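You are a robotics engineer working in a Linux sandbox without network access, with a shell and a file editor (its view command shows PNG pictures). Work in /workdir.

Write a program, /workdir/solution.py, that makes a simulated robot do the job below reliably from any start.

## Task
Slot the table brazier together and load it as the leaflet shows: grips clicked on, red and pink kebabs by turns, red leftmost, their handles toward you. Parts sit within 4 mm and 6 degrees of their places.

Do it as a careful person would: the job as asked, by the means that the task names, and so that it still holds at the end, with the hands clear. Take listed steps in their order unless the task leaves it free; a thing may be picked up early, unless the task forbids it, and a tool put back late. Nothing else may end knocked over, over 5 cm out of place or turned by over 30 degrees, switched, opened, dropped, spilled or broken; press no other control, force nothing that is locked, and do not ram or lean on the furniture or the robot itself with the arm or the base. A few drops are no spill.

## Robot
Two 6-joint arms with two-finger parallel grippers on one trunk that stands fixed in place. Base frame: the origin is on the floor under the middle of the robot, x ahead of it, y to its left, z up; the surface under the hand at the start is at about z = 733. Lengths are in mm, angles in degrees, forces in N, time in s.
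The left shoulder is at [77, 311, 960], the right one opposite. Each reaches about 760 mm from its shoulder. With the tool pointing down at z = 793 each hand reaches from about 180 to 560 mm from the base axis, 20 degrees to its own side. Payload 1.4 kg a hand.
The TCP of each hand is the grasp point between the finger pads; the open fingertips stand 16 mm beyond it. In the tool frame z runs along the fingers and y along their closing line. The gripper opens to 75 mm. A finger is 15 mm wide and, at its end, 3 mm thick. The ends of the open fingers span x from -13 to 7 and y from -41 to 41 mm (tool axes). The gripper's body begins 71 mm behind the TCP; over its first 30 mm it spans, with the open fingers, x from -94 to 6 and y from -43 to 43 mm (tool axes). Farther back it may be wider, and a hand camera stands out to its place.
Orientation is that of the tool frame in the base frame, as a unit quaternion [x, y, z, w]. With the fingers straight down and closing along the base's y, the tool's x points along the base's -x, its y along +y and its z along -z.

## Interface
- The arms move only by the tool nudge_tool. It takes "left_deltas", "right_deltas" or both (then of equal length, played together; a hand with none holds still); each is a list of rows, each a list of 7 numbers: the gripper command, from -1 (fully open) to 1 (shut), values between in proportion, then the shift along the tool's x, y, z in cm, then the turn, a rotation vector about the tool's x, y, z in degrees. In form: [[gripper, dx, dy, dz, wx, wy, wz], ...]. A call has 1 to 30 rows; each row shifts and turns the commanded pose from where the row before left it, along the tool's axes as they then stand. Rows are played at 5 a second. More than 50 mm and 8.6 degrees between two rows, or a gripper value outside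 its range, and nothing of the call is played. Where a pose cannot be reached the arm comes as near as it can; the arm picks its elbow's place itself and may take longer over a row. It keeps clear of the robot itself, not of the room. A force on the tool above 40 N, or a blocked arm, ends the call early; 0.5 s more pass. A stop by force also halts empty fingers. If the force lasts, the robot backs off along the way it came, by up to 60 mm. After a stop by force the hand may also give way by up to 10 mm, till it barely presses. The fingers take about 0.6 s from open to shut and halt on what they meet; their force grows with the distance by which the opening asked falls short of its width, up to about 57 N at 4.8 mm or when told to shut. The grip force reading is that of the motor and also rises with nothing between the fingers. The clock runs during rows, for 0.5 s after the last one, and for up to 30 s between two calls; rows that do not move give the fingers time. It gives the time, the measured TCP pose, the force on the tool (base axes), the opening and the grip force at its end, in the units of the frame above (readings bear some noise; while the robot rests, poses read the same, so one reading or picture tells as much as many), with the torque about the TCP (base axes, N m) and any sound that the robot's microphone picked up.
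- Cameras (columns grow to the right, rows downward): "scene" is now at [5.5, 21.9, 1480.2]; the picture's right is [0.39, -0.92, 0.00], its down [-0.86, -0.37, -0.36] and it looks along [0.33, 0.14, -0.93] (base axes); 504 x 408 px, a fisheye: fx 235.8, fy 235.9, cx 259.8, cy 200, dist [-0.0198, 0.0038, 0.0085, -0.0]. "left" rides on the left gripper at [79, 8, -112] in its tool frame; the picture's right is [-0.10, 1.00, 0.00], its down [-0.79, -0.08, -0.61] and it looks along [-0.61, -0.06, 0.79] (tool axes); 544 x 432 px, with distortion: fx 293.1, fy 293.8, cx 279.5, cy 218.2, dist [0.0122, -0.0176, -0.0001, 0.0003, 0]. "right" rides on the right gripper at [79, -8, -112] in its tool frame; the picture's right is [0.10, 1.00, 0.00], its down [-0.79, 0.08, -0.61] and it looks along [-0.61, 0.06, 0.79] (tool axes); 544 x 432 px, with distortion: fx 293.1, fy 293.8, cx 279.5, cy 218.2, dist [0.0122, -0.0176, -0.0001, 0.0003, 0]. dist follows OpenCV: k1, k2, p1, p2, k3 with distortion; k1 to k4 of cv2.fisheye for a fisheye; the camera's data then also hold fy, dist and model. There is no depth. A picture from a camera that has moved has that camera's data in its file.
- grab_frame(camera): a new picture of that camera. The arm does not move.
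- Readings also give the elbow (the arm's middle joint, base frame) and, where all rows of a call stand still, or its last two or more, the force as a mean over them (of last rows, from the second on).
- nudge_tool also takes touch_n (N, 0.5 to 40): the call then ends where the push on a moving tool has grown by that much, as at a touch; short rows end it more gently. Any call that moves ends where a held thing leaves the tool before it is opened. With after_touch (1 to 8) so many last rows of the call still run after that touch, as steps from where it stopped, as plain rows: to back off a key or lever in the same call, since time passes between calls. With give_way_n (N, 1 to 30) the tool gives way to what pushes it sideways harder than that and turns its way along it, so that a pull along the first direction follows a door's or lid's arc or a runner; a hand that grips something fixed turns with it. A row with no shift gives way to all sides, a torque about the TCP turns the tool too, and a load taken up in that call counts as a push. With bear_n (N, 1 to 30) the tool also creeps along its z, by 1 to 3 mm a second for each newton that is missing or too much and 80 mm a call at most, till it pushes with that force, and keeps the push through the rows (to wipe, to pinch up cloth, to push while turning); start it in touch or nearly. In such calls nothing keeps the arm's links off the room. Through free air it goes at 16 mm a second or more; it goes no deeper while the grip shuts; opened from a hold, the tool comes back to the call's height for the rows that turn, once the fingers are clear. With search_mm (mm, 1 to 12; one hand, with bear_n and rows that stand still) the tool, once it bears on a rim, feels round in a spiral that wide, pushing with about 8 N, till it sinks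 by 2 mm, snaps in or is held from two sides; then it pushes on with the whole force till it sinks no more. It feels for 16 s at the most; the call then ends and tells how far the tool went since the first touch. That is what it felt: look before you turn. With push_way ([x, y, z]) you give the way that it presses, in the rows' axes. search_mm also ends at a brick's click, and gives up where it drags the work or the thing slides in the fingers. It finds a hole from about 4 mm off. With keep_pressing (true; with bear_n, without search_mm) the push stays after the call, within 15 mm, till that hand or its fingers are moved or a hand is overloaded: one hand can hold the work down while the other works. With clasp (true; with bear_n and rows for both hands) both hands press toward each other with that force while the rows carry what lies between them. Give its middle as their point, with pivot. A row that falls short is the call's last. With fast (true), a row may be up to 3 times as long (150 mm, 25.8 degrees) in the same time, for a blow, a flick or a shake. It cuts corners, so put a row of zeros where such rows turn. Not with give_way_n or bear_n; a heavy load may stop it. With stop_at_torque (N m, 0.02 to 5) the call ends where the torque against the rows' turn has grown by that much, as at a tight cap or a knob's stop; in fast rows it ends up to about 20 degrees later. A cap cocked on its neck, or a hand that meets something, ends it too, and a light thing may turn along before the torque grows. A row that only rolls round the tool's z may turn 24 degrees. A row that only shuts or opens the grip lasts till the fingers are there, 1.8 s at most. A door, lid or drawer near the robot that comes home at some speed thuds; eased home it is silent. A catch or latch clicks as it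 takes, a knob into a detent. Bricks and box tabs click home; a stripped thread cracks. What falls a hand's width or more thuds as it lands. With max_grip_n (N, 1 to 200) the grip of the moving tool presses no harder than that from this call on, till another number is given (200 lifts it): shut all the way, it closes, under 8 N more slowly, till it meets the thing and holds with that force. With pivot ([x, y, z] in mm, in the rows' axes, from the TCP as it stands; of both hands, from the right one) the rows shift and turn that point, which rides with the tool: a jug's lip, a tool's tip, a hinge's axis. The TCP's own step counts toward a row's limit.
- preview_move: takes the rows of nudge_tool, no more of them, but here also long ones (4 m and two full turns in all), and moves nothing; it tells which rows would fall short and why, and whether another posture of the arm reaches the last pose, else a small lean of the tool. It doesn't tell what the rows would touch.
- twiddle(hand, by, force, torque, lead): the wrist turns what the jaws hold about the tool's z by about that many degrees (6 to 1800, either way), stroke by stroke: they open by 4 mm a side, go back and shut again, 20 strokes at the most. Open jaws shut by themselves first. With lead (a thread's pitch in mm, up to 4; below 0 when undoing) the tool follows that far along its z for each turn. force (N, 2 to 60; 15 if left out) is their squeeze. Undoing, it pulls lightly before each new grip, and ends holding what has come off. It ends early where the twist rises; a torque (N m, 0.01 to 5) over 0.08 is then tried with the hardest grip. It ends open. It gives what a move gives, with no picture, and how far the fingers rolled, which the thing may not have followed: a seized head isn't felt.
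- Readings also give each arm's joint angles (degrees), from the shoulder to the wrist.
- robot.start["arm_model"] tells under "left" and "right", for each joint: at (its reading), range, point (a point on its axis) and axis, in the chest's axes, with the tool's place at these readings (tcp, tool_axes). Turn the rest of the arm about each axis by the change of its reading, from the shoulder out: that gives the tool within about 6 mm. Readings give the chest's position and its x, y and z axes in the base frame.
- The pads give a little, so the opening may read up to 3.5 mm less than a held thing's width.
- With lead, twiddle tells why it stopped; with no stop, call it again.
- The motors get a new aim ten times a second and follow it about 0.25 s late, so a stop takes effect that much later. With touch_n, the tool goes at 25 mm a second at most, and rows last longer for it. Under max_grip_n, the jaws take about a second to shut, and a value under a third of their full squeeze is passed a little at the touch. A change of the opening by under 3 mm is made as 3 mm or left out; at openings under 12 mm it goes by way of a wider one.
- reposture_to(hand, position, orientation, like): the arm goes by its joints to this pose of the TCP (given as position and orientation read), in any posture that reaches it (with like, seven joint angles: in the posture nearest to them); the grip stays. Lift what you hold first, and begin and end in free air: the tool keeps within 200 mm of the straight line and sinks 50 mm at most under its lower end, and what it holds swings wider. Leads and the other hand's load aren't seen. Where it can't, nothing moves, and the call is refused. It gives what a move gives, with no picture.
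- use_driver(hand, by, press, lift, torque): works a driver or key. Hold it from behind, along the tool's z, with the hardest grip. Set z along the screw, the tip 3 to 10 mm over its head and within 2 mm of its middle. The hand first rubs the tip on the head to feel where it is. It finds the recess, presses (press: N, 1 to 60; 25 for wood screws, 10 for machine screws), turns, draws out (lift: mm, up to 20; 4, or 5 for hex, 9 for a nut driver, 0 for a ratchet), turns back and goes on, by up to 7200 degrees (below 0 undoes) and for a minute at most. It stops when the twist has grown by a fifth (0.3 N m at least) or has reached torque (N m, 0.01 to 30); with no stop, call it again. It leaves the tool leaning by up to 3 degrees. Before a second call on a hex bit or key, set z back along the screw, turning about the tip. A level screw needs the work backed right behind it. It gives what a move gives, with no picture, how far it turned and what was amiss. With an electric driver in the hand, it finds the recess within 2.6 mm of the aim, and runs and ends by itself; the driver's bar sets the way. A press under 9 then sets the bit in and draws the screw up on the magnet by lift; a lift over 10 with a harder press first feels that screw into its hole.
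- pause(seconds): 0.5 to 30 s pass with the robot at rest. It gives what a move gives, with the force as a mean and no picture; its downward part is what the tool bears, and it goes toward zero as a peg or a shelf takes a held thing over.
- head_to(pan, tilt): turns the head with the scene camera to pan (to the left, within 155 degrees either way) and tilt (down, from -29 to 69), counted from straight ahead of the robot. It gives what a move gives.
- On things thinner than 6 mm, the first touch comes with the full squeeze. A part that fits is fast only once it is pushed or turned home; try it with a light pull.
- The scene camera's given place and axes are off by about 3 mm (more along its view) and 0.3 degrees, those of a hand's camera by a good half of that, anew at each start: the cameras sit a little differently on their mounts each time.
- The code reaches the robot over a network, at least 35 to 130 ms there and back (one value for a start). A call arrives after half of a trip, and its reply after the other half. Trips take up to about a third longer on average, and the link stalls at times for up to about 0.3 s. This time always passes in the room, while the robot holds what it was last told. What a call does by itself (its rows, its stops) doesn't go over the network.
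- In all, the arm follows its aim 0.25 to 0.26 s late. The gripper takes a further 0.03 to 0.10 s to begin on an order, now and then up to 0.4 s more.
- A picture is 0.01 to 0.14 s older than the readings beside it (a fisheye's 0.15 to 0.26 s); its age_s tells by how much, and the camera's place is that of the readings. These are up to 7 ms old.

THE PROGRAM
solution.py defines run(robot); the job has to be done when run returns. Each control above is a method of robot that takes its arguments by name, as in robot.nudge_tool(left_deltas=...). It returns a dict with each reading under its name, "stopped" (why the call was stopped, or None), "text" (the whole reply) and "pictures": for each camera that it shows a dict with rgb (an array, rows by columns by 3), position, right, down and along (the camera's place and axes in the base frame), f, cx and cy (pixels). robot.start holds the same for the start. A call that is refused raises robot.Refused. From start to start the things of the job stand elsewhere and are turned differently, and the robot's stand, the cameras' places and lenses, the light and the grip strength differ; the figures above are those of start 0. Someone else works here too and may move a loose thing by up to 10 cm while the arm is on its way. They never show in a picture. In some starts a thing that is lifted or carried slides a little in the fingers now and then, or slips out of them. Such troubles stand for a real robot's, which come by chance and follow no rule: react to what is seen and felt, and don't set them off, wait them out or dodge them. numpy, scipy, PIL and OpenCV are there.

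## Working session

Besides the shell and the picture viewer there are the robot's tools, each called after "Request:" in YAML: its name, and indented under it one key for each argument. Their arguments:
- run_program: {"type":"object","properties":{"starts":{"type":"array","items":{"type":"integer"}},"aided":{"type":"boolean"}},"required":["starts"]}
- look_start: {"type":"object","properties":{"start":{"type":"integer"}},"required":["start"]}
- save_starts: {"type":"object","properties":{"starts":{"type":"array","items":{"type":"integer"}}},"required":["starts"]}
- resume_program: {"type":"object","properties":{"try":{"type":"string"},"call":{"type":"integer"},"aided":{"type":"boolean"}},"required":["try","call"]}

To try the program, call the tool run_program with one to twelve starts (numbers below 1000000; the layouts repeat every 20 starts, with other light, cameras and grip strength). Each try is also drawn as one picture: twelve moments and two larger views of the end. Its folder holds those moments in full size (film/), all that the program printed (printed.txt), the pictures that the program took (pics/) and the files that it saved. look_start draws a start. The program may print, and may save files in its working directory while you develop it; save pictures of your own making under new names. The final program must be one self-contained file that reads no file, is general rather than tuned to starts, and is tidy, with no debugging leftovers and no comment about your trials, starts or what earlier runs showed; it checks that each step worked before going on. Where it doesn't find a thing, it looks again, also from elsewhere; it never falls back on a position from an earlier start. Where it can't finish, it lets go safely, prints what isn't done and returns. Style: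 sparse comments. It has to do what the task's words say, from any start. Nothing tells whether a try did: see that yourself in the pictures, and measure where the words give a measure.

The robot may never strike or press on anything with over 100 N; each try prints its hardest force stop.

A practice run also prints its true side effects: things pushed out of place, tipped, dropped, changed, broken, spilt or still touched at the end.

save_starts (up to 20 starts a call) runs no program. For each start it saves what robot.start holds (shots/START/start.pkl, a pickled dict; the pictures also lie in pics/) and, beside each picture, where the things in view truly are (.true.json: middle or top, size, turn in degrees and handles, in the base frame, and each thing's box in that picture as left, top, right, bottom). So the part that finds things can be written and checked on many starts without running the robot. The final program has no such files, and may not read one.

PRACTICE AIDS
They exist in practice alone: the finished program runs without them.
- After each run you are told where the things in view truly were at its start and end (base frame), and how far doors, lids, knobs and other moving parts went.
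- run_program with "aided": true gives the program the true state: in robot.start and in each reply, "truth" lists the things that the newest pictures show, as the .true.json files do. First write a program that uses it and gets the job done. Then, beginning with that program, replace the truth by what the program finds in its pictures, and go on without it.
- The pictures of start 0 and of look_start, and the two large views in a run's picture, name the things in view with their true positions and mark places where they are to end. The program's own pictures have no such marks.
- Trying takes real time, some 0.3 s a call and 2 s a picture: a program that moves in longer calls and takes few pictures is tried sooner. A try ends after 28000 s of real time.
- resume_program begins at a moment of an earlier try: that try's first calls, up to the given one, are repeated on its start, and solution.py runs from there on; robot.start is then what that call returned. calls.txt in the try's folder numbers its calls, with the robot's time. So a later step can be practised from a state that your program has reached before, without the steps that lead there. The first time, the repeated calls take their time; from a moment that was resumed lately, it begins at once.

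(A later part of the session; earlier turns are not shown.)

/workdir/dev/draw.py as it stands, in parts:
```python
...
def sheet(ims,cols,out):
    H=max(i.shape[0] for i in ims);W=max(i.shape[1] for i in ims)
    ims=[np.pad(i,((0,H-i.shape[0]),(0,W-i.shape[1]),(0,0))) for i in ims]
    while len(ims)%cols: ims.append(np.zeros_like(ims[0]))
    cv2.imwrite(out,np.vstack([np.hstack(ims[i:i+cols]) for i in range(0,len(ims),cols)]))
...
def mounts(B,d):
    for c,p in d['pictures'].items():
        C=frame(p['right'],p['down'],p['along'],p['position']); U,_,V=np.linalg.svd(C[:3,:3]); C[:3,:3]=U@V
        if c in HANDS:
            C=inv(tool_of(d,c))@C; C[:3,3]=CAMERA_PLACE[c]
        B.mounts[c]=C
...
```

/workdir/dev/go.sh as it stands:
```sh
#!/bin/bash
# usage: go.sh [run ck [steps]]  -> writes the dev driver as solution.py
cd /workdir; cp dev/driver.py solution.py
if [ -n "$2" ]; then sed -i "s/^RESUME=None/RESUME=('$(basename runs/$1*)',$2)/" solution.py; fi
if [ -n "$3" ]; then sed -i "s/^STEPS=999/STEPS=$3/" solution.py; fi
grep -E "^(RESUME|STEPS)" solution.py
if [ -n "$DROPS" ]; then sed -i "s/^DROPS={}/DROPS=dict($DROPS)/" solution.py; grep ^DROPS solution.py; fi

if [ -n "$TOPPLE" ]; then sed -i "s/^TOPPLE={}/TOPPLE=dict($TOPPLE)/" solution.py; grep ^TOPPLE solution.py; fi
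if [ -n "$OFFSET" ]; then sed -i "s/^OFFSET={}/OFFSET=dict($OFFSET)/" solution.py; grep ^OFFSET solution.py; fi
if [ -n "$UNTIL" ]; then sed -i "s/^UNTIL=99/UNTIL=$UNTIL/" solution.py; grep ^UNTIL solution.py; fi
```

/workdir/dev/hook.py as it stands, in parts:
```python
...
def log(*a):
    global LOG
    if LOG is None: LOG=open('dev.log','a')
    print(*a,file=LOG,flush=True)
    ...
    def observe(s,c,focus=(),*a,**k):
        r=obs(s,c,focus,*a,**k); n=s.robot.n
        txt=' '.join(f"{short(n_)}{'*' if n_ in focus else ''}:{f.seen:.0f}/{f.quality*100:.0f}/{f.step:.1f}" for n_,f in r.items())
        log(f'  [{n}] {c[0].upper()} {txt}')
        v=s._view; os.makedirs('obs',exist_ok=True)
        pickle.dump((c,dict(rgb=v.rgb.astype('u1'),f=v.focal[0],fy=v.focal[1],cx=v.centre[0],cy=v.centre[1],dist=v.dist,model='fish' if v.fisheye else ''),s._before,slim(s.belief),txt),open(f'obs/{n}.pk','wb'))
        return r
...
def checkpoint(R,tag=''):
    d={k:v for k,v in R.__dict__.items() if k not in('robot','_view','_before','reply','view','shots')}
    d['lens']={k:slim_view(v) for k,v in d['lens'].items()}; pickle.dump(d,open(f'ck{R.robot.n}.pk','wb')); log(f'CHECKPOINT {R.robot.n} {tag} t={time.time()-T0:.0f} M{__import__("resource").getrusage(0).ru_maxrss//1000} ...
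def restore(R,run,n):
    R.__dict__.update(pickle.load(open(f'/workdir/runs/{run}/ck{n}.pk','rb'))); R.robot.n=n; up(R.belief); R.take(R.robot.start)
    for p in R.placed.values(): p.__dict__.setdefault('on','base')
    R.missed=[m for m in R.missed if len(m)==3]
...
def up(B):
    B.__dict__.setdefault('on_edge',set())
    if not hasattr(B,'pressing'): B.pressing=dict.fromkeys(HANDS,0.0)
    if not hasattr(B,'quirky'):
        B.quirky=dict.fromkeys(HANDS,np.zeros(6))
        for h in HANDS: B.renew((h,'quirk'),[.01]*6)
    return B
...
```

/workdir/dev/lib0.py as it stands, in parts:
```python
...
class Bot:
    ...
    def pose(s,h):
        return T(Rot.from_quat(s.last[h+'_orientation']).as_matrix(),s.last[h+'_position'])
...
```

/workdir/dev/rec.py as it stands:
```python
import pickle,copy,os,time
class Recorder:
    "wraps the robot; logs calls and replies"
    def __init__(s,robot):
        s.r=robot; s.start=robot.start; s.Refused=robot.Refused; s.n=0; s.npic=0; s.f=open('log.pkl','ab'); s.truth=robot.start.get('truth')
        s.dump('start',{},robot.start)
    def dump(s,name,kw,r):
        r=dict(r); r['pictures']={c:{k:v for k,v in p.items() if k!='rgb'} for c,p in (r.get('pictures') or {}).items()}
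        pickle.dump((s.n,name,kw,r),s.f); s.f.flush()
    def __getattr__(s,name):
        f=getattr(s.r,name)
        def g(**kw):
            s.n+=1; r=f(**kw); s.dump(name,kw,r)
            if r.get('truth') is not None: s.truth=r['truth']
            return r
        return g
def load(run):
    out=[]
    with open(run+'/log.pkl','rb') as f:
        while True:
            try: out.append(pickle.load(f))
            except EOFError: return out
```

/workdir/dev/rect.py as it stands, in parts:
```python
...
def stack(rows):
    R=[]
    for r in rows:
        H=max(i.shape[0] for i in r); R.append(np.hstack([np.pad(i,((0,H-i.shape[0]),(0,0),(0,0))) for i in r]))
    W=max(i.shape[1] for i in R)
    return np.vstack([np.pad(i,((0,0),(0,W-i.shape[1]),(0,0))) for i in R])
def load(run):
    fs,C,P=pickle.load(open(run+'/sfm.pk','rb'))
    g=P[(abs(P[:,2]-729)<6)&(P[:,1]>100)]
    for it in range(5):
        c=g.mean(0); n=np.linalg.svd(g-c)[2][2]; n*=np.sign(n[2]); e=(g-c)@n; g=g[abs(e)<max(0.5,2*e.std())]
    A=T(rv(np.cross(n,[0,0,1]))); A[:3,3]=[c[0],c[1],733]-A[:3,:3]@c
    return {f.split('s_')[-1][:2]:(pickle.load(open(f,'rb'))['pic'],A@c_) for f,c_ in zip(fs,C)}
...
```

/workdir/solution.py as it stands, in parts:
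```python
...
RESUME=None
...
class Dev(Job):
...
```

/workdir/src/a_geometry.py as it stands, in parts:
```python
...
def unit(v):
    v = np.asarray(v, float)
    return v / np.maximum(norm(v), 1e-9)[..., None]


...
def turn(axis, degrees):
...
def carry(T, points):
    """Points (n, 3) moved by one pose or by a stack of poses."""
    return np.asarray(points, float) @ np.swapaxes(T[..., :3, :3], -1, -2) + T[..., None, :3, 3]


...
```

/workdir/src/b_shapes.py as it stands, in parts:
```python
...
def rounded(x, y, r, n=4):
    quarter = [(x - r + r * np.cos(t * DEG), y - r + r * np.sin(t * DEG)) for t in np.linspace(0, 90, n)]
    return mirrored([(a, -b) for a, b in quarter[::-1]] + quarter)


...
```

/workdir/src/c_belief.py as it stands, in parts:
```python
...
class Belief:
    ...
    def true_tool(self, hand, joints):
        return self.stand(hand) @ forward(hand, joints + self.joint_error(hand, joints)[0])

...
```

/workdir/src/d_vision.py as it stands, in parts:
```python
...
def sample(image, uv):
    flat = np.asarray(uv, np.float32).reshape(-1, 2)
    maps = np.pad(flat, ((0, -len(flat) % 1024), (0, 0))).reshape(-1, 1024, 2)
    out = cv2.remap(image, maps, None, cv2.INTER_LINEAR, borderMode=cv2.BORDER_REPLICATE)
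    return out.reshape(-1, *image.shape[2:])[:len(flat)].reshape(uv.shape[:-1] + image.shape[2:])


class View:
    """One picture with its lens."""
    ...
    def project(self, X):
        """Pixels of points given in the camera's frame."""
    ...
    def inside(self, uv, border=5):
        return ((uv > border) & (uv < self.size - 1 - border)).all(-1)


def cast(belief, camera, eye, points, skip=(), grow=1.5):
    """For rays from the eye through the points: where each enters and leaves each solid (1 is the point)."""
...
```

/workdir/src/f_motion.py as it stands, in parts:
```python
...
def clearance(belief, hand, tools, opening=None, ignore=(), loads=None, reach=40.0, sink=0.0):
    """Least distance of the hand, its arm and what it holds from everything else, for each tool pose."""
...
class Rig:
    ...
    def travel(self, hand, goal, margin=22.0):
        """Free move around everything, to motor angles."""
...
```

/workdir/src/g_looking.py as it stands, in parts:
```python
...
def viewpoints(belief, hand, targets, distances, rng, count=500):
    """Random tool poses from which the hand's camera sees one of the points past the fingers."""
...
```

View /workdir/v/o.png

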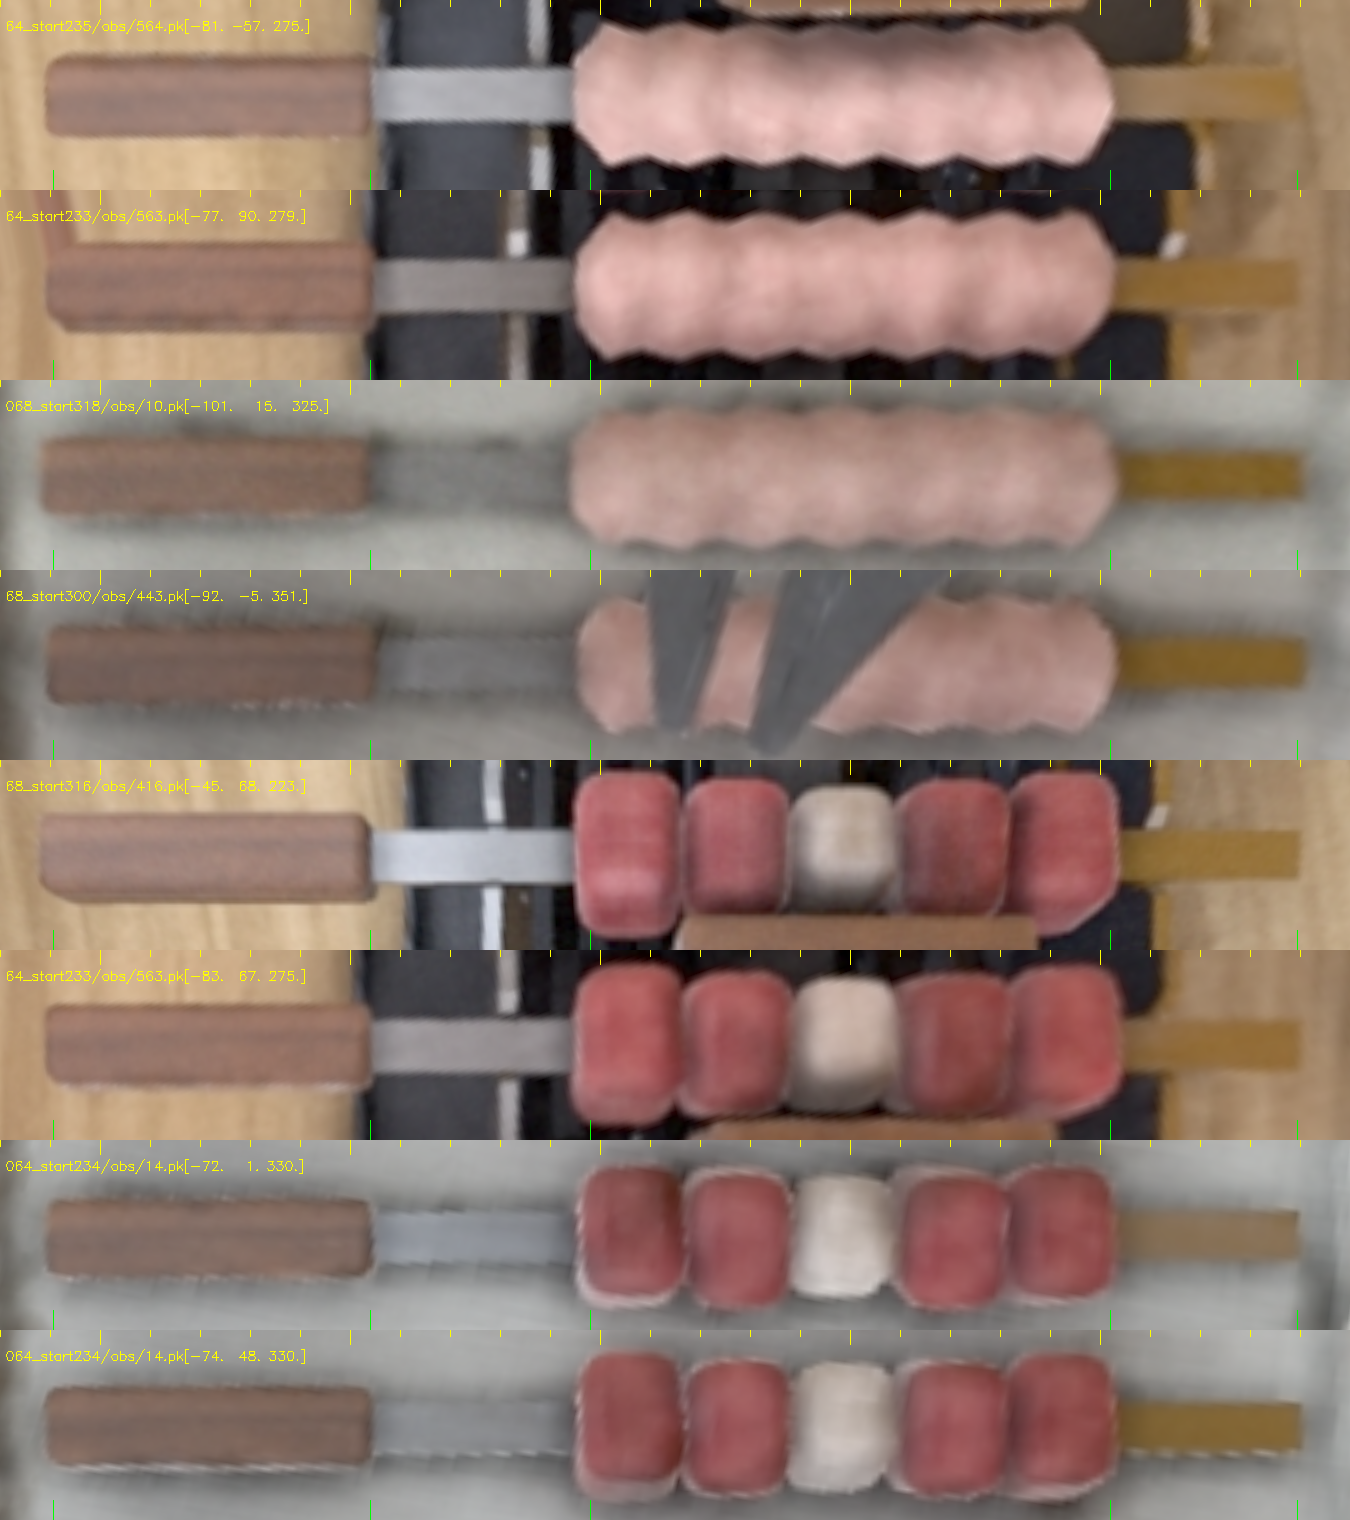

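```bash
cd /workdir; ls runs/068_start311/ck*.pk | tr '\n' ' '; cat src/f_motion.py | sed -n 120,297p
```

```text
runs/068_start311/ck0.pk runs/068_start311/ck103.pk runs/068_start311/ck112.pk runs/068_start311/ck128.pk runs/068_start311/ck143.pk runs/068_start311/ck153.pk runs/068_start311/ck171.pk runs/068_start311/ck180.pk runs/068_start311/ck199.pk runs/068_start311/ck209.pk runs/068_start311/ck229.pk runs/068_start311/ck238.pk runs/068_start311/ck251.pk runs/068_start311/ck260.pk runs/068_start311/ck272.pk runs/068_start311/ck289.pk runs/068_start311/ck303.pk runs/068_start311/ck335.pk runs/068_start311/ck345.pk runs/068_start311/ck360.pk runs/068_start311/ck379.pk runs/068_start311/ck391.pk runs/068_start311/ck402.pk runs/068_start311/ck41.pk runs/068_start311/ck421.pk runs/068_start311/ck431.pk runs/068_start311/ck442.pk runs/068_start311/ck452.pk runs/068_start311/ck466.pk runs/068_start311/ck477.pk runs/068_start311/ck489.pk runs/068_start311/ck50.pk runs/068_start311/ck500.pk runs/068_start311/ck513.pk runs/068_start311/ck523.pk runs/068_start311/ck536.pk runs/068_start311/ck552.pk runs/068_start311/ck564.pk runs/068_start311/ck570.pk runs/068_start311/ck58.pk runs/068_start311/ck79.pk runs/068_start311/ck87.pk             if not np.isfinite(length[0]):
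                break
            route = [0]
            while route[-1] != 1:
                route.append(before[route[-1]])
            for i, j in zip(route, route[1:]):
                if (i, j) not in checked:
                    checked.add((i, j))
                    if not joined(nodes[i], nodes[j]):
                        cost[i, j] = cost[j, i] = np.inf
                        break
            else:
                return list(nodes[route[1:]])
    return None


class Rig:
    """The robot's arms and cameras, tied to the belief."""

    def __init__(self, robot):
        self.robot, self.belief, self.heard = robot, Belief(), ""
        self.tool, self.lens, self.aim, self.command, self.drag, self.trim, self.asked = ({} for _ in range(7))
        self.take(robot.start)
        for camera, picture in robot.start["pictures"].items():
            self.mount(camera, picture)
        for hand in HANDS:
            self.aim[hand] = self.command[hand] = self.belief.joints[hand]
            self.drag[hand], self.trim[hand], self.asked[hand] = np.zeros(6), np.zeros(6), 75.0

    def take(self, reply):
        self.reply = reply
        self.heard += str(reply.get("heard") or "")
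        for hand in HANDS:
            T = shift(*reply[hand + "_position"])
            T[:3, :3] = Rotation.from_quat(reply[hand + "_orientation"]).as_matrix()
            self.tool[hand] = T
            self.belief.read(hand, T, reply[hand + "_grip_width"])
        return reply

    def mount(self, camera, picture):
        C = frame(picture["right"], picture["down"], picture["along"], picture["position"])
        C[:3, :3] = Rotation.from_matrix(C[:3, :3]).as_matrix()
        if camera in HANDS:
            C = inv(self.tool[camera]) @ C
            if norm(C[:3, 3] - CAMERA_PLACE[camera]) < 4:
                C[:3, 3] = CAMERA_PLACE[camera]
        self.belief.mounts[camera], self.lens[camera] = C, View(camera, picture)

    def picture(self, camera):
        picture = self.robot.grab_frame(camera=camera)["pictures"][camera]
        if camera not in HANDS:
            self.mount(camera, picture)
        return View(camera, picture)

    def play(self, hand, commands, **options):
        """Sends the steps between commanded motor angles as rows. Returns why the move was stopped, or None."""
        far, angle = gap(forward(hand, commands[:-1]), forward(hand, commands[1:]))
        counts = np.maximum(far / 47, angle / 8).astype(int) + 1
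        pieces = [np.linspace(a, b, n, False) for a, b, n in zip(commands, commands[1:], counts)]
        poses = forward(hand, np.vstack(pieces + [commands[-1]]))
        steps = to_vector(inv(poses[:-1]) @ poses[1:]) * (0.1, 0.1, 0.1, 1, 1, 1)
        rows = np.c_[np.full(len(steps), 1 - self.asked[hand] / 37.5), steps].tolist()
        for k in range(0, len(rows), 30):
            try:
                reply = self.take(self.robot.nudge_tool(**{hand + "_deltas": rows[k:k + 30]}, **options))
                stopped = reply["stopped"] or "out of reach" * ("out of reach" in reply["text"])
            except self.robot.Refused:
                stopped = "refused"
            if stopped:
                self.take_over(hand)
                return stopped
        return None

    def take_over(self, hand):
        """Goes on from where the robot itself has left the hand."""
        self.aim[hand], self.trim[hand] = self.belief.joints[hand], np.zeros(6)
        self.command[hand] = self.aim[hand] + self.lead(hand, self.aim[hand]) + self.drag[hand]

    def lead(self, hand, joints):
        """What the command needs beyond the motor angles to bear the load."""
        return self.trim[hand] - JOINT_GIVE * self.belief.torques(hand, joints, links=False)

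    def follow(self, hand, path, speed=220.0, contact=False, **options):
        """Moves through motor angles, leading each joint by its friction. In contact the lag is kept."""
        knots = [self.aim[hand]] + list(path)
        dense = np.vstack([np.linspace(a, b, 30)[k > 0:] for k, (a, b) in enumerate(zip(knots, knots[1:]))])
        tools = forward(hand, dense)
        far, angle = gap(tools[:-1], tools[1:])
        rows = np.r_[0, np.cumsum(np.maximum(far / (speed / 5), angle / min(7.0, speed / 15)) + 1e-6)]
        steps = np.ones(int(rows[-1]) + 1)
        if len(steps) > 2:
            steps = np.r_[0.5, steps, 0.4]
        marks = np.r_[0, np.cumsum(steps), steps.sum()] * rows[-1] / steps.sum()
        joints = np.column_stack([np.interp(marks, rows, column) for column in dense.T])
        drags = [self.drag[hand]]
        for step in np.diff(joints, axis=0):
            drags.append(np.clip(drags[-1] + 4 * step, -JOINT_FRICTION, JOINT_FRICTION))
        commands = joints + drags + self.lead(hand, joints)
        commands[0] = self.command[hand]
        commands[1:] = np.clip(commands[1:], *LIMITS)
        self.aim[hand], self.drag[hand], self.command[hand] = joints[-1], drags[-1], commands[-1]
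        stopped = self.play(hand, commands, **options)
        if not contact and not stopped:
            miss = 0.75 * (self.aim[hand] - self.belief.joints[hand])
            self.aim[hand] = self.aim[hand] - miss
            if self.belief.held(hand):
                self.trim[hand] = self.trim[hand] + miss
            else:
                self.command[hand] = self.command[hand] - miss
        return stopped

    def relax(self, hand):
        """Ends all pushing and bearing, so that the hand stays put when it lets go."""
        self.aim[hand], self.trim[hand], self.drag[hand] = self.belief.joints[hand], np.zeros(6), np.zeros(6)
        self.play(hand, np.linspace(self.command[hand], self.aim[hand], 4))
        self.command[hand] = self.aim[hand]

    def lag(self, hand):
        """How far the tool stands from where it was sent."""
        return self.tool[hand][:3, 3] - forward(hand, self.aim[hand])[:3, 3]

    def settle(self, hand, T, within=1.2, tries=3):
        """Takes out what the soft joints leave between the tool and T."""
        for _ in range(tries):
            A = self.belief.pose(hand)
            if max(norm((A - T)[:3, 3] * (1, 1, 0.5)), 2 * gap(A, T)[1]) < within:
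                break
            if self.follow(hand, [self.belief.solve(hand, T)[0]], 60):
                raise Setback("the hand met something")

    def travel(self, hand, goal, margin=22.0):
        """Free move around everything, to motor angles."""
        if norm(goal - self.belief.joints[hand]) < 0.3:
            return
        path = plan_path(self.belief, hand, goal, margin)
        if path is None:
            raise Setback("no way there")
        if self.follow(hand, path, 150 if self.belief.held(hand) else 220):
            raise Setback("the move was stopped")
        if gap(self.tool[hand], forward(hand, goal))[0] > 20:
            raise Setback("the arm fell short")

    def go(self, hand, T, margin=22.0):
        goal, spare = self.belief.solve(hand, T)
        if spare < 0:
            raise Setback("out of reach")
        self.travel(hand, goal, margin)

    def parking(self, hand):
        """Motor angles out of the way; farther from the shoulder if what the hand holds needs the room."""
        room = clearance(self.belief, hand, self.belief.true_tool(hand, PARKED[hand]), ignore=[OTHER[hand]])
        return PARKED[hand][np.argmax(np.minimum(room, 30)) if self.belief.held(hand) else 0]

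    def park(self, hand):
        """Takes the hand out of the way. The other one goes first if it hems this one in."""
        goal = self.parking(hand)
        if norm(goal - self.belief.joints[hand]) > 4:
            if plan_path(self.belief, hand, goal) is None:
                self.travel(OTHER[hand], self.parking(OTHER[hand]))
            self.travel(hand, goal)

    def glide(self, hand, T, speed=80.0, within=None, **options):
        """Straight move. Returns why it was stopped, or None."""
        A = self.belief.true_tool(hand, self.aim[hand])
        step = to_vector(inv(A) @ T)
        shares = np.linspace(0, 1, int(norm(step[:3]) / 15 + norm(step[3:]) / 6) + 2)[1:]
        path, spare = self.belief.solve(hand, A @ from_vector(shares[:, None] * step))
        if spare.min() < -1.5:
            raise Setback("out of reach")
        stopped = self.follow(hand, path, speed, **options)
        if within and not stopped:
            self.settle(hand, T, within)
        return stopped

    def jaws(self, hand, opening, force=200):
        self.asked[hand] = float(np.clip(opening, 0, 75))
        self.play(hand, np.zeros((2, 6)), max_grip_n=force)
        return self.belief.opening[hand]
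```

```bash
cd /workdir; sed -n 125,291p src/g_looking.py; grep -n "^def " src/e_search.py; sed -n '/^def recall/,/^def [a-z]/p;/^def adopt_best/,/^def [b-z]/p;/^def settle_blade/,$p' src/e_search.py | head -80
```

```text
COUNTS = dict(leaflet=1, tray=1, base=1, grate=1, rack=1, side_plate=2, red_kebab=3, pink_kebab=3, briquette=2, grip=2,
              end_plate=2)
KINDS = {kind + (str(k + 1) if count > 1 else ""): kind for kind, count in COUNTS.items() for k in range(count)}
TALLEST = TABLE + 132


class Finder(Watcher):
    """Finds the things that the belief lacks."""

    def __init__(self, robot):
        super().__init__(robot)
        self.inspected, self.origin, self.fallen = set(), {}, {}

    def missing(self, *kinds):
        return [name for name, kind in KINDS.items() if kind in kinds and name not in self.belief.things]

    def forget(self, name):
        self.belief.things.pop(name, None)
        self.belief.on_edge.discard(name)
        self.inspected.discard(name)

    def give_up_on(self, name):
        """Keeps only a note of where the thing was last."""
        self.fallen[name] = self.belief.pose(name)
        self.forget(name)

    def overview(self, pan):
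        self.take(self.robot.head_to(pan=pan, tilt=58))
        B = self.belief
        self.view = self.picture("scene")
        for name in B.named("base", "tray"):
            track(B, self.view, name, ([45, 45, 0.3, 0.2, 0.2, 10], shift(*centre(B, name))))
        shot, spots = Snapshot(B, self.view), table_spots(150, TABLE)
        if not B.things:
            B.front = np.percentile(spots[shot.lookup(shot.like, spots, channel=WOOD) > 0.6, 0], 1) - 8
        for name in B.named("grate", "briquette", "grip", "red_kebab", "pink_kebab", "end_plate"):
            if B.things[name].parent is None and is_gone(B, shot, name):
                self.forget(name)
        note("fills", *FILLS); FILLS.clear()  # DEV
        return shot

    def glance(self, points, shots, distances, steep=0.8):
        """Adds a picture of the points by a free hand, from a side that the earlier ones were not taken from."""
        B, options, target = self.belief, [], points.mean(0)
        seen = unit(np.array([B.mounts["scene"][:3, 3]] + [shot.pose[:3, 3] for shot in shots]) - target)
        for hand in [hand for hand in HANDS if not B.held(hand) and target[1] * SIDE[hand] > -150]:
            lens, joints = self.lens[hand], viewpoints(B, hand, target, distances, self.rng, 800)[:200]
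            if len(joints):
                tools = B.true_tool(hand, joints)
                cameras = tools @ B.mounts[hand]
                uv = lens.project(carry(inv(cameras), points))
                shown = (lens.inside(uv, 15) > sample(silhouette(B, lens, B.pose(lens.key), [hand], 8), uv)).mean(1)
                ways = unit(cameras[:, :3, 3] - target)
                novelty = np.minimum(np.arccos((ways @ seen.T).max(1)) / DEG, 25)
                costs = 2 * effort(hand, B.joints[hand], joints) - novelty - 80 * shown - target[1] * SIDE[hand] / 10
                costs += 12 * np.maximum(steep - ways[:, 2], 0) / (1 - steep)
                clear = clearance(B, hand, tools, ignore=[OTHER[hand]]) > 30
                options += [(cost, hand, j) for cost, j in zip(costs[clear], joints[clear])]
        for _, hand, joints in sorted(options, key=lambda option: option[0])[:5]:
            if not B.held(OTHER[hand]):
                self.park(OTHER[hand])
            if plan_path(B, hand, joints) is not None:
                self.travel(hand, joints)
                self.observe(hand, extra=4)
                shots.append(Snapshot(B, self.view))
                return True
        return False

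    def spot_all(self, shot):
        for name, kind in KINDS.items():
            if name not in self.belief.things and kind != "end_plate":
                spot(self.belief, shot, name, "racked_sides" if kind == "rack" else kind, self.rng)

    def find_end_plates(self, overview):
        """These may stand, lie or lean, also on one another; it takes several views to tell."""
        B, names, shots = self.belief, self.missing("end_plate"), []
        spots = table_spots(B.front + 20, TABLE + 40)
        dark = overview.lookup(cv2.erode(overview.evidence(B), square(3)), spots, channel=DARK) > 0.5
        if dark.sum() < 15:
            dark = norm(spots - centre(B, "rack") - (130, 0, 0)) < 120
        for views in (4, 3):
            for name in names:
                self.forget(name)
            for _ in range(views):
                self.glance(self.rng.choice(spots[dark], 60), shots, (300, 420))
            agreement = place_end_plates(B, shots or [overview], names, self.rng)
            note("end plates", agreement); TRIALS.clear()  # DEV
            if min(agreement.values()) > 0.42:
                break
        self.inspected |= {name for name in names if agreement[name] > 0.33}

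    def inspect(self, name):
        """Settles from near whether a grip stands or lies, and which side its pocket is on."""
        B, shots = self.belief, []
        for _ in range(3):
            if not self.glance(carry(B.pose(name), B.shape(name).corners), shots, (190, 250)):
                break
            if len(shots) > 1 and settle_grip(B, shots, name):
                note("pocket", name, GRIPS)  # DEV
                return self.inspected.add(name)
            note("unsure", name, GRIPS)  # DEV
        raise Lost(name)

    @contextlib.contextmanager
    def keeping_high(self):
        """Parks the hands, and from then on keeps them above whatever may stand on the table unseen."""
        B = self.belief
        try:
            B.floor = TABLE if B.things else TALLEST
            for hand in HANDS:
                self.park(hand)
            B.floor = TALLEST
            yield
        finally:
            B.floor = TABLE

    def find_fallen(self, name):
        """Looks from above around where a thing was last, and where the head's camera has since taken it to be.
        It may have landed on anything, in any pose."""
        B, kind = self.belief, KINDS[name]
        guesses = [self.fallen[name]] + [B.pose(name)] if name in B.things else [self.fallen[name]]
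        last, guess = (carry(T, [SHAPES[kind].middle])[0] for T in (guesses[0], guesses[-1]))
        likely, shots = guesses[1:], []
        if name in self.origin and norm((self.origin[name] - guesses[0])[:2, 3]) < 100:
            likely.append(self.origin[name])
        with self.keeping_high():
            self.shut_free_hands()
            for near, views in ((guess if norm(guess - last) < 400 else last, 3), (last, 2)):
                self.forget(name)
                for _ in range(views):
                    points = np.c_[circle(SHAPES[kind].radius / 2 + 60, 12, *near[:2]), [TABLE + 40] * 12]
                    self.glance(points, shots, (280, 380), 0.93)
                agreement = place_leaning(B, shots, name, kind, self.rng, near, likely) if shots else 0
                note("fallen", name, near, len(shots), *[f"{to_vector(T).round()} {a:.2f}" for T, a in TRIALS]); TRIALS.clear()  # DEV
                if agreement > 0.66 - 0.03 * len(shots):
                    if kind in ON_EDGE:
                        settle_blade(B, shots, name, 0)
                    note("on edge", B.on_edge)  # DEV
                    return self.inspected.update([name] * (kind == "end_plate"))
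        self.forget(name)

    def search(self, *kinds):
        """Looks over the table by the head's camera, and for missing things of these kinds also by the hands'."""
        B, plain = self.belief, set(kinds) - {"end_plate"}
        with self.keeping_high():
            for pan in (0, 25, -25):
                if pan == 0 or self.missing(*plain):
                    shots = [self.overview(pan)]
                    self.spot_all(shots[0])
            if "tray" in B.things and "rack" in B.things:
                B.fence = np.array([min(B.pose("tray")[1, 3] - 380, -600), B.pose("rack")[1, 3] + 450])
            for hand in sorted(set(HANDS) - self.calibrated, reverse=True):
                self.calibrate(hand)
                self.calibrated.add(hand)
            if self.missing(*kinds):
                self.shut_free_hands()
            for y, x in zip(*grid((330, 0, -330), (320, 600))):
                if self.missing(*plain) and self.glance(np.c_[circle(120, 12, x, y), [TABLE] * 12], shots, (360, 440)):
                    self.spot_all(shots.pop())
            if self.missing(*set(kinds) - plain):
                self.find_end_plates(shots[0])

    def shut_free_hands(self):
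        for hand in HANDS:
            if not self.belief.held(hand):
                self.jaws(hand, 4)
17:def slab(xs, ys, zs, colour):
27:def square(size):
31:def ramp(value, low, high):
35:def table_spots(front, height):
39:def paint(mask, view, points):
45:def silhouette(belief, view, camera, names, grow):
119:def faces(kind, count):
130:def coverage(shots, kind, poses, count, size=1.0):
142:def outline_match(shots, kind, poses, reach):
159:def outline(kind):
165:def scatter(belief, shots, kind, turns, rng, near=None):
178:def anneal(belief, kind, poses, rest, rate, rng, free):
202:def propose(belief, shot, kind, rng):
220:def cells(points):
224:def relief(belief, names):
234:def fallen_evidence(belief, shot):
249:def hole_distances(belief, shot):
260:def propose_leaning(belief, snapshots, kind, rng, near=None):
293:def is_gone(belief, shot, name):
302:def enter(belief, name, kind, T, far=5.0, leaning=False):
310:def lay(belief, name, kind, T):
325:def adopt_best(belief, trials):
332:def adopt(belief, view, name, kind, candidates):
344:def spot(belief, shot, name, kind, rng):
348:def recall(belief, shots, name):
358:def place_leaning(belief, shots, name, kind, rng, near=None, likely=()):
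381:def place_end_plates(belief, shots, names, rng):
390:def settle_blade(belief, shots, name, lead):
399:def pocket_side(belief, shot, name):
417:def settle_grip(belief, shots, name):
def adopt_best(belief, trials):
    """Makes the belief the one with the best score. Returns that score."""
    score, best = max(trials, key=lambda trial: trial[0], default=(0.0, belief))
    vars(belief).update(vars(best))
    return score


def adopt(belief, view, name, kind, candidates):
    """Enters a thing at the candidate pose whose edges agree best with the picture. Returns whether any did."""
    trials = []
    for T, fill in candidates:
        trial = copy.deepcopy(belief)
        score = fill + fit(trial, view, lay(trial, name, kind, T), 0.45).quality
        trials += [(score, trial)] * int(score > 0.85)
        if score > 1.4:
            break
    return adopt_best(belief, trials) > 0


def spot(belief, shot, name, kind, rng):
def recall(belief, shots, name):
    """Fits a thing in earlier pictures of the hands' cameras. Returns the share of its edges that agree."""
    now, fits = belief.joints, []
    for shot in [shot for shot in shots[::-1] if shot.view.camera in HANDS] * 2:
        belief.joints = shot.joints
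        fits.append(fit(belief, shot.view, [name], 0.5))
    belief.joints, fits = now, fits[len(fits) // 2:]
    return sum(f.quality * f.seen for f in fits) / (sum(f.seen for f in fits) + 10)


def place_leaning(belief, shots, name, kind, rng, near=None, likely=()):
def settle_blade(belief, shots, name, lead):
    """Takes a skewer's blade to lie the other way, flat or on edge, if that agrees better by `lead`."""
    same, other = copy.deepcopy(belief), copy.deepcopy(belief)
    other.on_edge ^= {name}
    for trial in (same, other):
        trial.loosen(name, [1.5, 1, 1.5, 3, 0.7, 0.5])
    adopt_best(belief, [(recall(same, shots, name) + lead, belief), (recall(other, shots, name), other)])


def pocket_side(belief, shot, name):
    """Above 0 if a grip's pocket, or the seams round it, show on the side where it is believed to be, else below."""
    T = inv(shot.pose) @ belief.pose(name)
    _, front, top = unit(inv(T)[:3, 3] - (0, 0, 13))

    def patch(xs, ys, zs):
        points = np.stack(np.meshgrid(xs, ys, zs, indexing="ij"), -1).squeeze()
        return sample(shot.view.log, shot.view.project(carry(T, points))).mean(-1).T

    def seams(face):
        return np.ptp(face[:15, 13:26].mean(0)) + np.ptp(face[:15, -26:-13].mean(0)) + np.ptp(face[23:34].mean(1))

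    face = patch(np.arange(-25, 25.1, 0.5), 6.1 * np.sign(front), np.arange(2, 24.1, 0.5))
    end = patch(np.arange(-11, 11.1), np.arange(-5, 5.1, 0.5), 13 + 12.6 * np.sign(top)).mean(1)
    mouth = ramp(min(end[:7].max(), end[-7:].max()) - end[5:-5].min(), 0.3, 1)
    return ramp(abs(front), 0.3, 0.7) * (seams(face) - seams(face[::-1])) - top * mouth


def settle_grip(belief, shots, name):
    """Enters a grip standing or lying, whichever the pictures bear out. Returns whether they leave no doubt."""
    T, trials = belief.pose(name), []
    low = carry(T, SHAPES["grip"].corners)[:, 2].min()
    standing = shift(*carry(T, [(0, 0, 13)])[0, :2], low if low > TABLE + 3 else TABLE) @ turn("z", heading(T))
    for rest in (standing, standing @ shift(0, 13, 6.1) @ turn("x", 90)):
        trial = copy.deepcopy(belief)
        enter(trial, name, "grip", rest, 6)
        agreement = recall(trial, shots, name)
        pocket = np.mean([pocket_side(trial, shot, name) for shot in shots])
        score = agreement + min(abs(pocket), 0.5) / 3
        trials.append(SimpleNamespace(pose=trial.pose(name), score=score, pocket=pocket))
    best = max(trials, key=lambda trial: trial.score)
    GRIPS[:] = [(round(t.score, 2), round(t.pocket, 2)) for t in trials]  # DEV
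    lead = abs(trials[0].score - trials[1].score)
    if best.score < 0.5 or lead < 0.12 or best is trials[1] and abs(best.pocket) < 0.2:
        return False
    enter(belief, name, "grip", best.pose @ shift(z=26) @ turn("y", 180) if best.pocket < -0.2 else best.pose, 1.5)
    return True
GRIPS=[]  # DEV
```

```bash
cd /workdir; bash dev/go.sh 068_start311 570; cat >> solution.py <<'EOF'
def run(robot):
    R=Dev(Recorder(robot)); restore(R,*RESUME); B=R.belief
    t=carry(B.pose('base'),[(0,0,106)])[0]+(-35,0,0)
    best=None
    J=viewpoints(B,'right',t,(230,270),R.rng,20000); T=B.true_tool('right',J); C=T@B.mounts['right']
    ok=clearance(B,'right',T)>25
    w=unit(C[:,:3,3]-t)[:,2]-9*~ok
    pts=np.c_[rounded(135,120,20),[0]*16]+t
    uv=R.lens['right'].project(carry(inv(C),pts)); w+=R.lens['right'].inside(uv,10).mean(1)
    R.travel('right',J[w.argmax()]); R.observe('right',extra=8); log(w.max()); checkpoint(R,'end')
EOF
```

```text
RESUME=('068_start311',570)
STEPS=999
```

Request:
resume_program:
  try: "068_start311"
  call: 570
  aided: true

```text
start 311: the program ran to its end; ended at 1085 s after 2 calls; force stops 0; side effects: none; picture: runs/069_start311/film.png
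truly, at the start (base frame, mm): brazier base middle [528.0, 110.0, 747.0], turned -85.0 degrees; brazier end plate middle [550.0, 430.0, 801.0], turned -90.0 degrees; notched side plate middle [440.0, 430.0, 776.0], turned -90.0 degrees; brazier end plate middle [721.0, 449.0, 744.0], turned -101.0 degrees; notched side plate middle [495.0, 430.0, 776.0], turned -90.0 degrees; coal grate middle [322.0, 449.0, 749.0], turned -92.0 degrees; charcoal briquette middle [309.0, 240.0, 749.0], turned 96.0 degrees; charcoal briquette middle [371.0, 222.0, 749.0], turned -87.0 degrees; lamb cube kebab middle [520.0, -137.0, 751.0], turned -87.0 degrees; minced kebab middle [526.0, -230.0, 751.0], turned -87.0 degrees; lamb cube kebab middle [523.0, -183.0, 751.0], turned -87.0 degrees; minced kebab middle [534.0, -371.0, 751.0], turned -87.0 degrees; lamb cube kebab middle [531.0, -324.0, 751.0], turned -87.0 degrees; minced kebab middle [528.0, -277.0, 751.0], turned -87.0 degrees; wooden carrying grip middle [340.0, -25.0, 739.0], turned -153.0 degrees; wooden carrying grip middle [323.0, -174.0, 746.0], turned -101.0 degrees
truly, at the end (base frame, mm): brazier base middle [487.0, 92.0, 747.0], turned -80.0 degrees; brazier end plate middle [467.0, 212.0, 803.0], turned 10.0 degrees; notched side plate middle [422.0, 81.0, 808.0], turned 99.0 degrees; brazier end plate middle [507.0, -29.0, 803.0], turned -170.0 degrees; notched side plate middle [551.0, 102.0, 808.0], turned 99.0 degrees; coal grate middle [488.0, 92.0, 791.0], turned -81.0 degrees; charcoal briquette middle [499.0, 25.0, 795.0], turned 100.0 degrees; charcoal briquette middle [476.0, 159.0, 795.0], turned -80.0 degrees; lamb cube kebab middle [437.0, 180.0, 839.0], turned -81.0 degrees; minced kebab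 middle [470.0, -8.0, 839.0], turned -81.0 degrees; lamb cube kebab middle [461.0, 30.0, 839.0], turned -81.0 degrees; minced kebab middle [444.0, 141.0, 839.0], turned -81.0 degrees; lamb cube kebab middle [450.0, 105.0, 839.0], turned -81.0 degrees; minced kebab middle [457.0, 68.0, 839.0], turned -81.0 degrees; wooden carrying grip middle [507.0, -29.0, 863.0], turned 10.0 degrees; wooden carrying grip middle [467.0, 212.0, 863.0], turned 9.0 degrees
```

```bash
cd /workdir; python3 -c "
import cv2
im=cv2.imread('runs/069_start311/film.png'); print(im.shape)
c=im[600:1000,700:1220]; cv2.imwrite('v/o.png',cv2.resize(c,None,fx=2.8,fy=2.8,interpolation=cv2.INTER_CUBIC))"; ls runs/069_start311 runs/069_start311/film runs/069_start311/pics; cat runs/069_start311/dev.log
```

```text
(1000, 1280, 3)
runs/069_start311:
calls.txt
ck572.pk
dev.log
film
film.png
log.pkl
obs
pics
printed.txt
solution.py

runs/069_start311/film:
00_0s.png
01_47s.png
02_78s.png
03_148s.png
04_199s.png
05_277s.png
06_347s.png
07_487s.png
08_605s.png
09_829s.png
10_974s.png
11_1085s.png

runs/069_start311/pics:
624_right.json
624_right.png
  [572] R G:72/65/1.0 r1:22/98/2.0 p1:22/99/0.5 p2:21/84/1.1 p3:23/97/1.5 r3:18/92/1.1 g2:15/73/1.4 r2:18/96/0.6
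1.7254581297034017
CHECKPOINT 572 end t=1032 M1464
```

View /workdir/v/o.png

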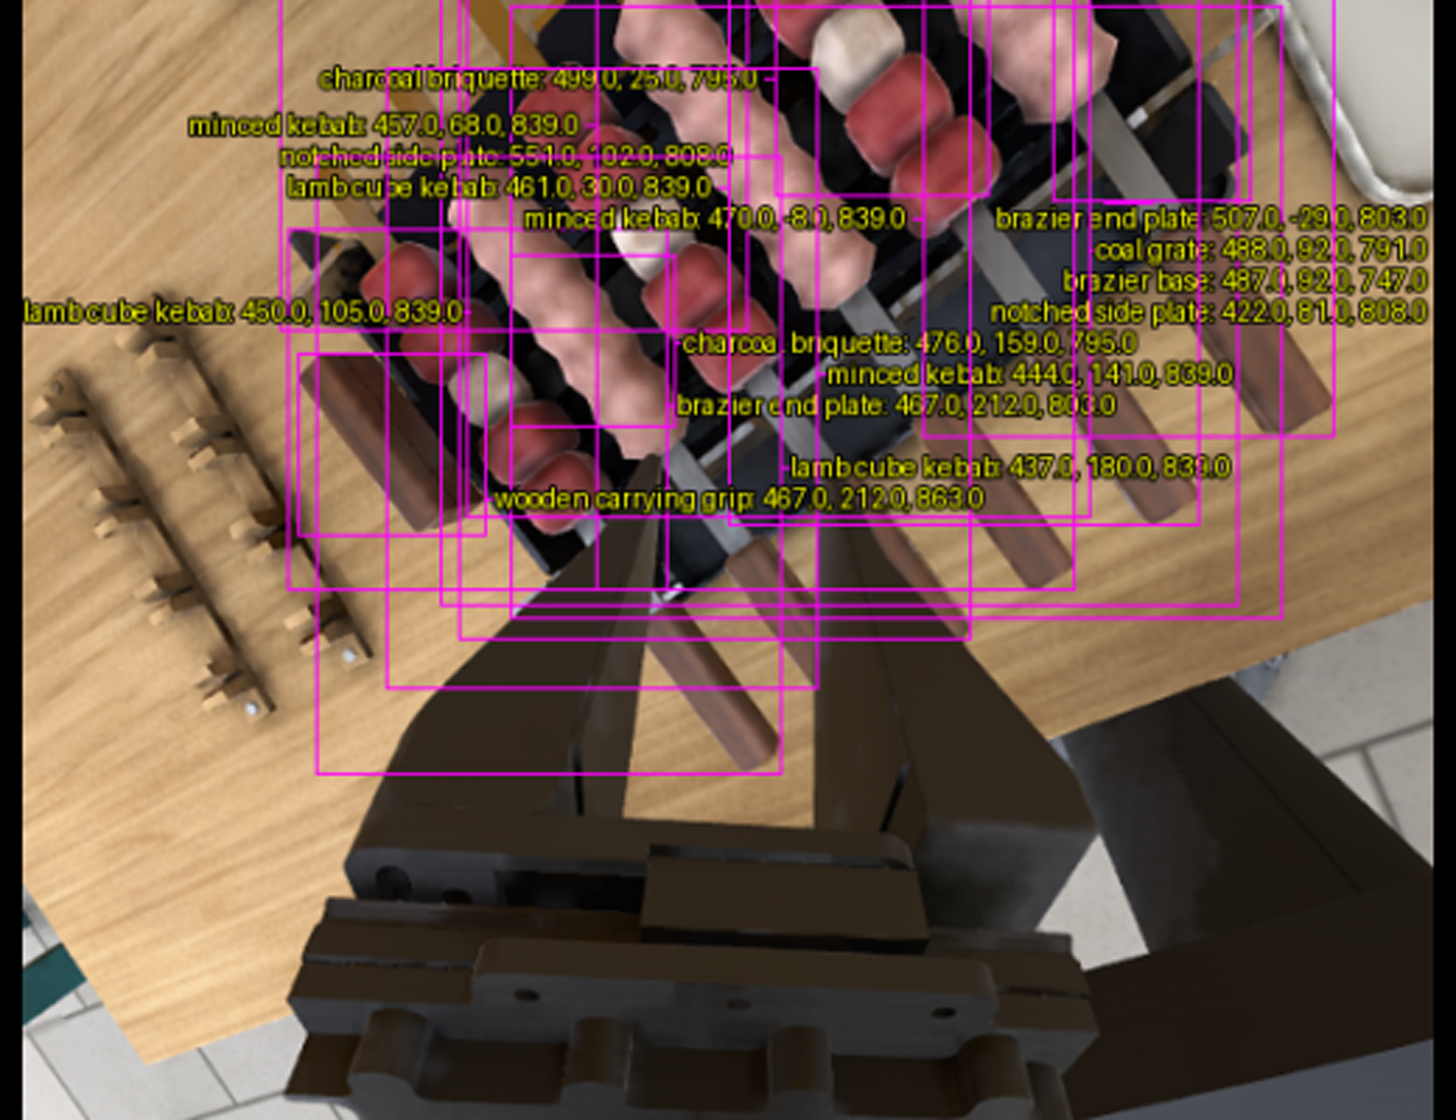

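```bash
cd /workdir/dev; cat > t87.py <<'EOF'
# rectified leaflet from the nearest views
from hook import *
import glob
out=[]
for run in sorted(glob.glob('/workdir/runs/06[48]*')):
    for f in glob.glob(run+'/obs/*.pk'):
        c,p,b0,B,txt=pickle.load(open(f,'rb'))
        if c=='scene' or 'leaflet' not in B.things: continue
        up(B); v=View(c,p); C=B.pose(v.key); T=B.pose('leaflet')@turn('x',59)
        pts=carry(T,[(x,y,0) for x in (0,50,100) for y in (15,60,110)])
        X=carry(inv(C),pts); uv=v.project(X)
        if v.inside(uv).all() and (X[:,2]>0).all():
            e,_,_=cast(B,c,C[:3,3],pts,skip=['leaflet'])
            if (e.min(1)>1).all(): out.append((-cv2.contourArea(cv2.convexHull(uv.astype('f4'))),f))
out.sort(); print(out[:8]); pickle.dump(out,open('/tmp/leaf.pk','wb')); ims=[]
for s,f in out[:6]:
    c,p,b0,B,txt=pickle.load(open(f,'rb')); up(B); v=View(c,p); M=inv(B.pose(v.key))@B.pose('leaflet')@turn('x',59)
    S=3; X,Y=np.meshgrid(np.arange(-30,130,1/S),np.arange(130,-10,-1/S))
    im=sample(v.rgb,v.project(carry(M,np.stack([X,Y,0*X],-1).reshape(-1,3))).reshape(*X.shape,2))
    ims.append(np.ascontiguousarray(im.astype('u1')[...,::-1]))
sheet(ims,3,'/workdir/v/o.png')
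EOF
python3 t87.py
```

```text
[(-14408.963659697853, '/workdir/runs/064_start237/obs/202.pk'), (-14148.000108412201, '/workdir/runs/064_start233/obs/188.pk'), (-13804.78902671318, '/workdir/runs/064_start235/obs/197.pk'), (-12315.173170116279, '/workdir/runs/064_start237/obs/199.pk'), (-12004.573806301458, '/workdir/runs/064_start233/obs/185.pk'), (-9828.260067144587, '/workdir/runs/068_start318/obs/506.pk'), (-9475.21475941391, '/workdir/runs/068_start318/obs/240.pk'), (-7712.561822963238, '/workdir/runs/068_start302/obs/76.pk')]
```

View /workdir/v/o.png

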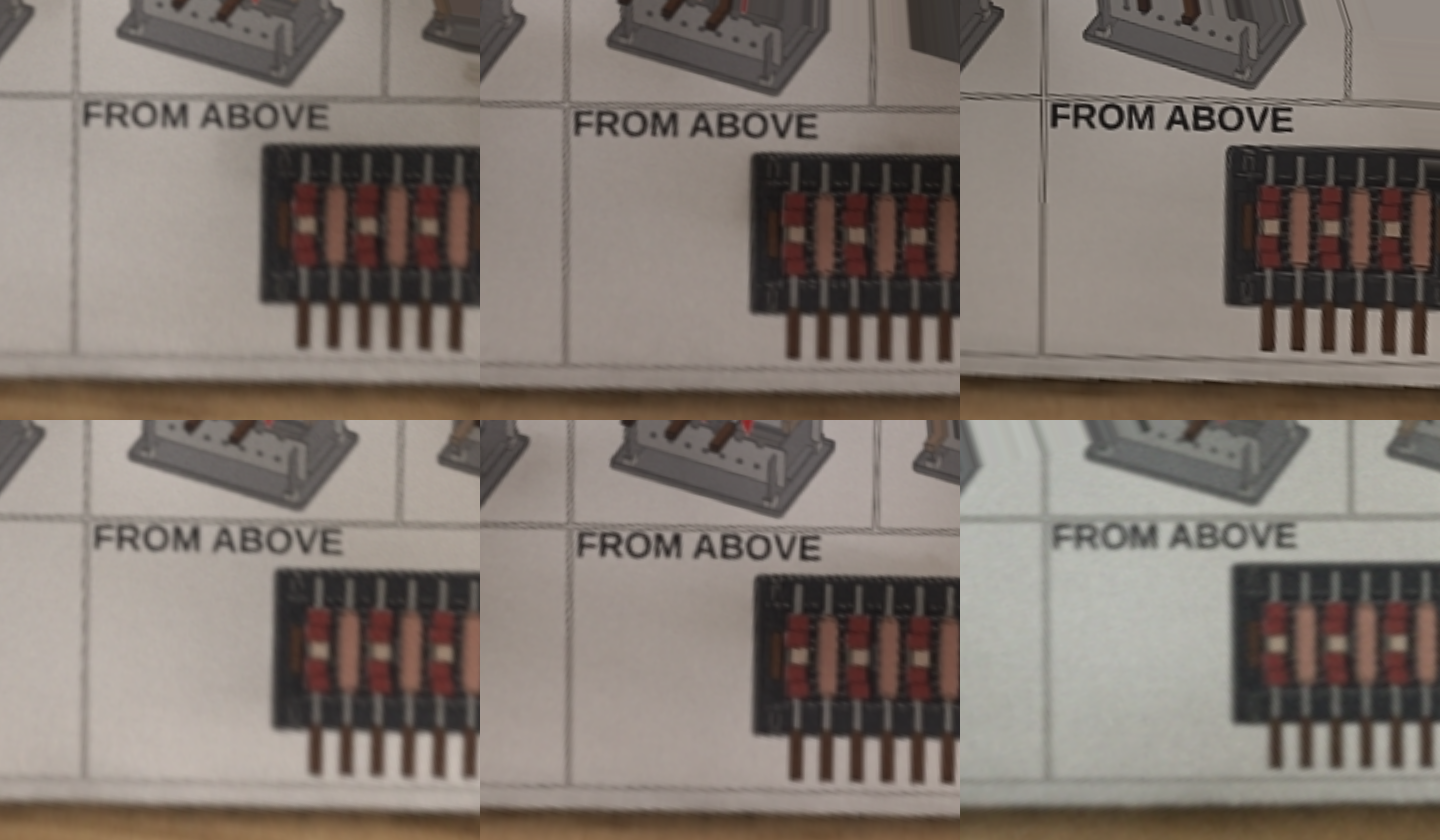

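```bash
cd /workdir/dev; sed -e 's/for x in (0,50,100) for y in (15,60,110)/for x in (55,95,135) for y in (8,45,85)/' -e 's/S=3; X,Y=np.meshgrid(np.arange(-30,130,1\/S),np.arange(130,-10,-1\/S))/S=7; X,Y=np.meshgrid(np.arange(48,148,1\/S),np.arange(92,2,-1\/S))/' -e 's/out\[:6\]/out[:4]/' -e "s/sheet(ims,3,/pickle.dump(ims,open('\/tmp\/ims.pk','wb')); sheet(ims,2,/" t87.py > t88.py; python3 t88.py
```

```text
[(-8607.582339174776, '/workdir/runs/064_start233/obs/188.pk'), (-7401.380392083527, '/workdir/runs/064_start237/obs/199.pk'), (-7330.190595376393, '/workdir/runs/064_start233/obs/185.pk'), (-6243.294336485067, '/workdir/runs/068_start311/obs/539.pk'), (-6132.891553634763, '/workdir/runs/068_start318/obs/506.pk'), (-5789.5161846146075, '/workdir/runs/068_start302/obs/231.pk'), (-5782.146326545961, '/workdir/runs/068_start302/obs/216.pk'), (-5626.49395178468, '/workdir/runs/064_start238/obs/474.pk')]
```

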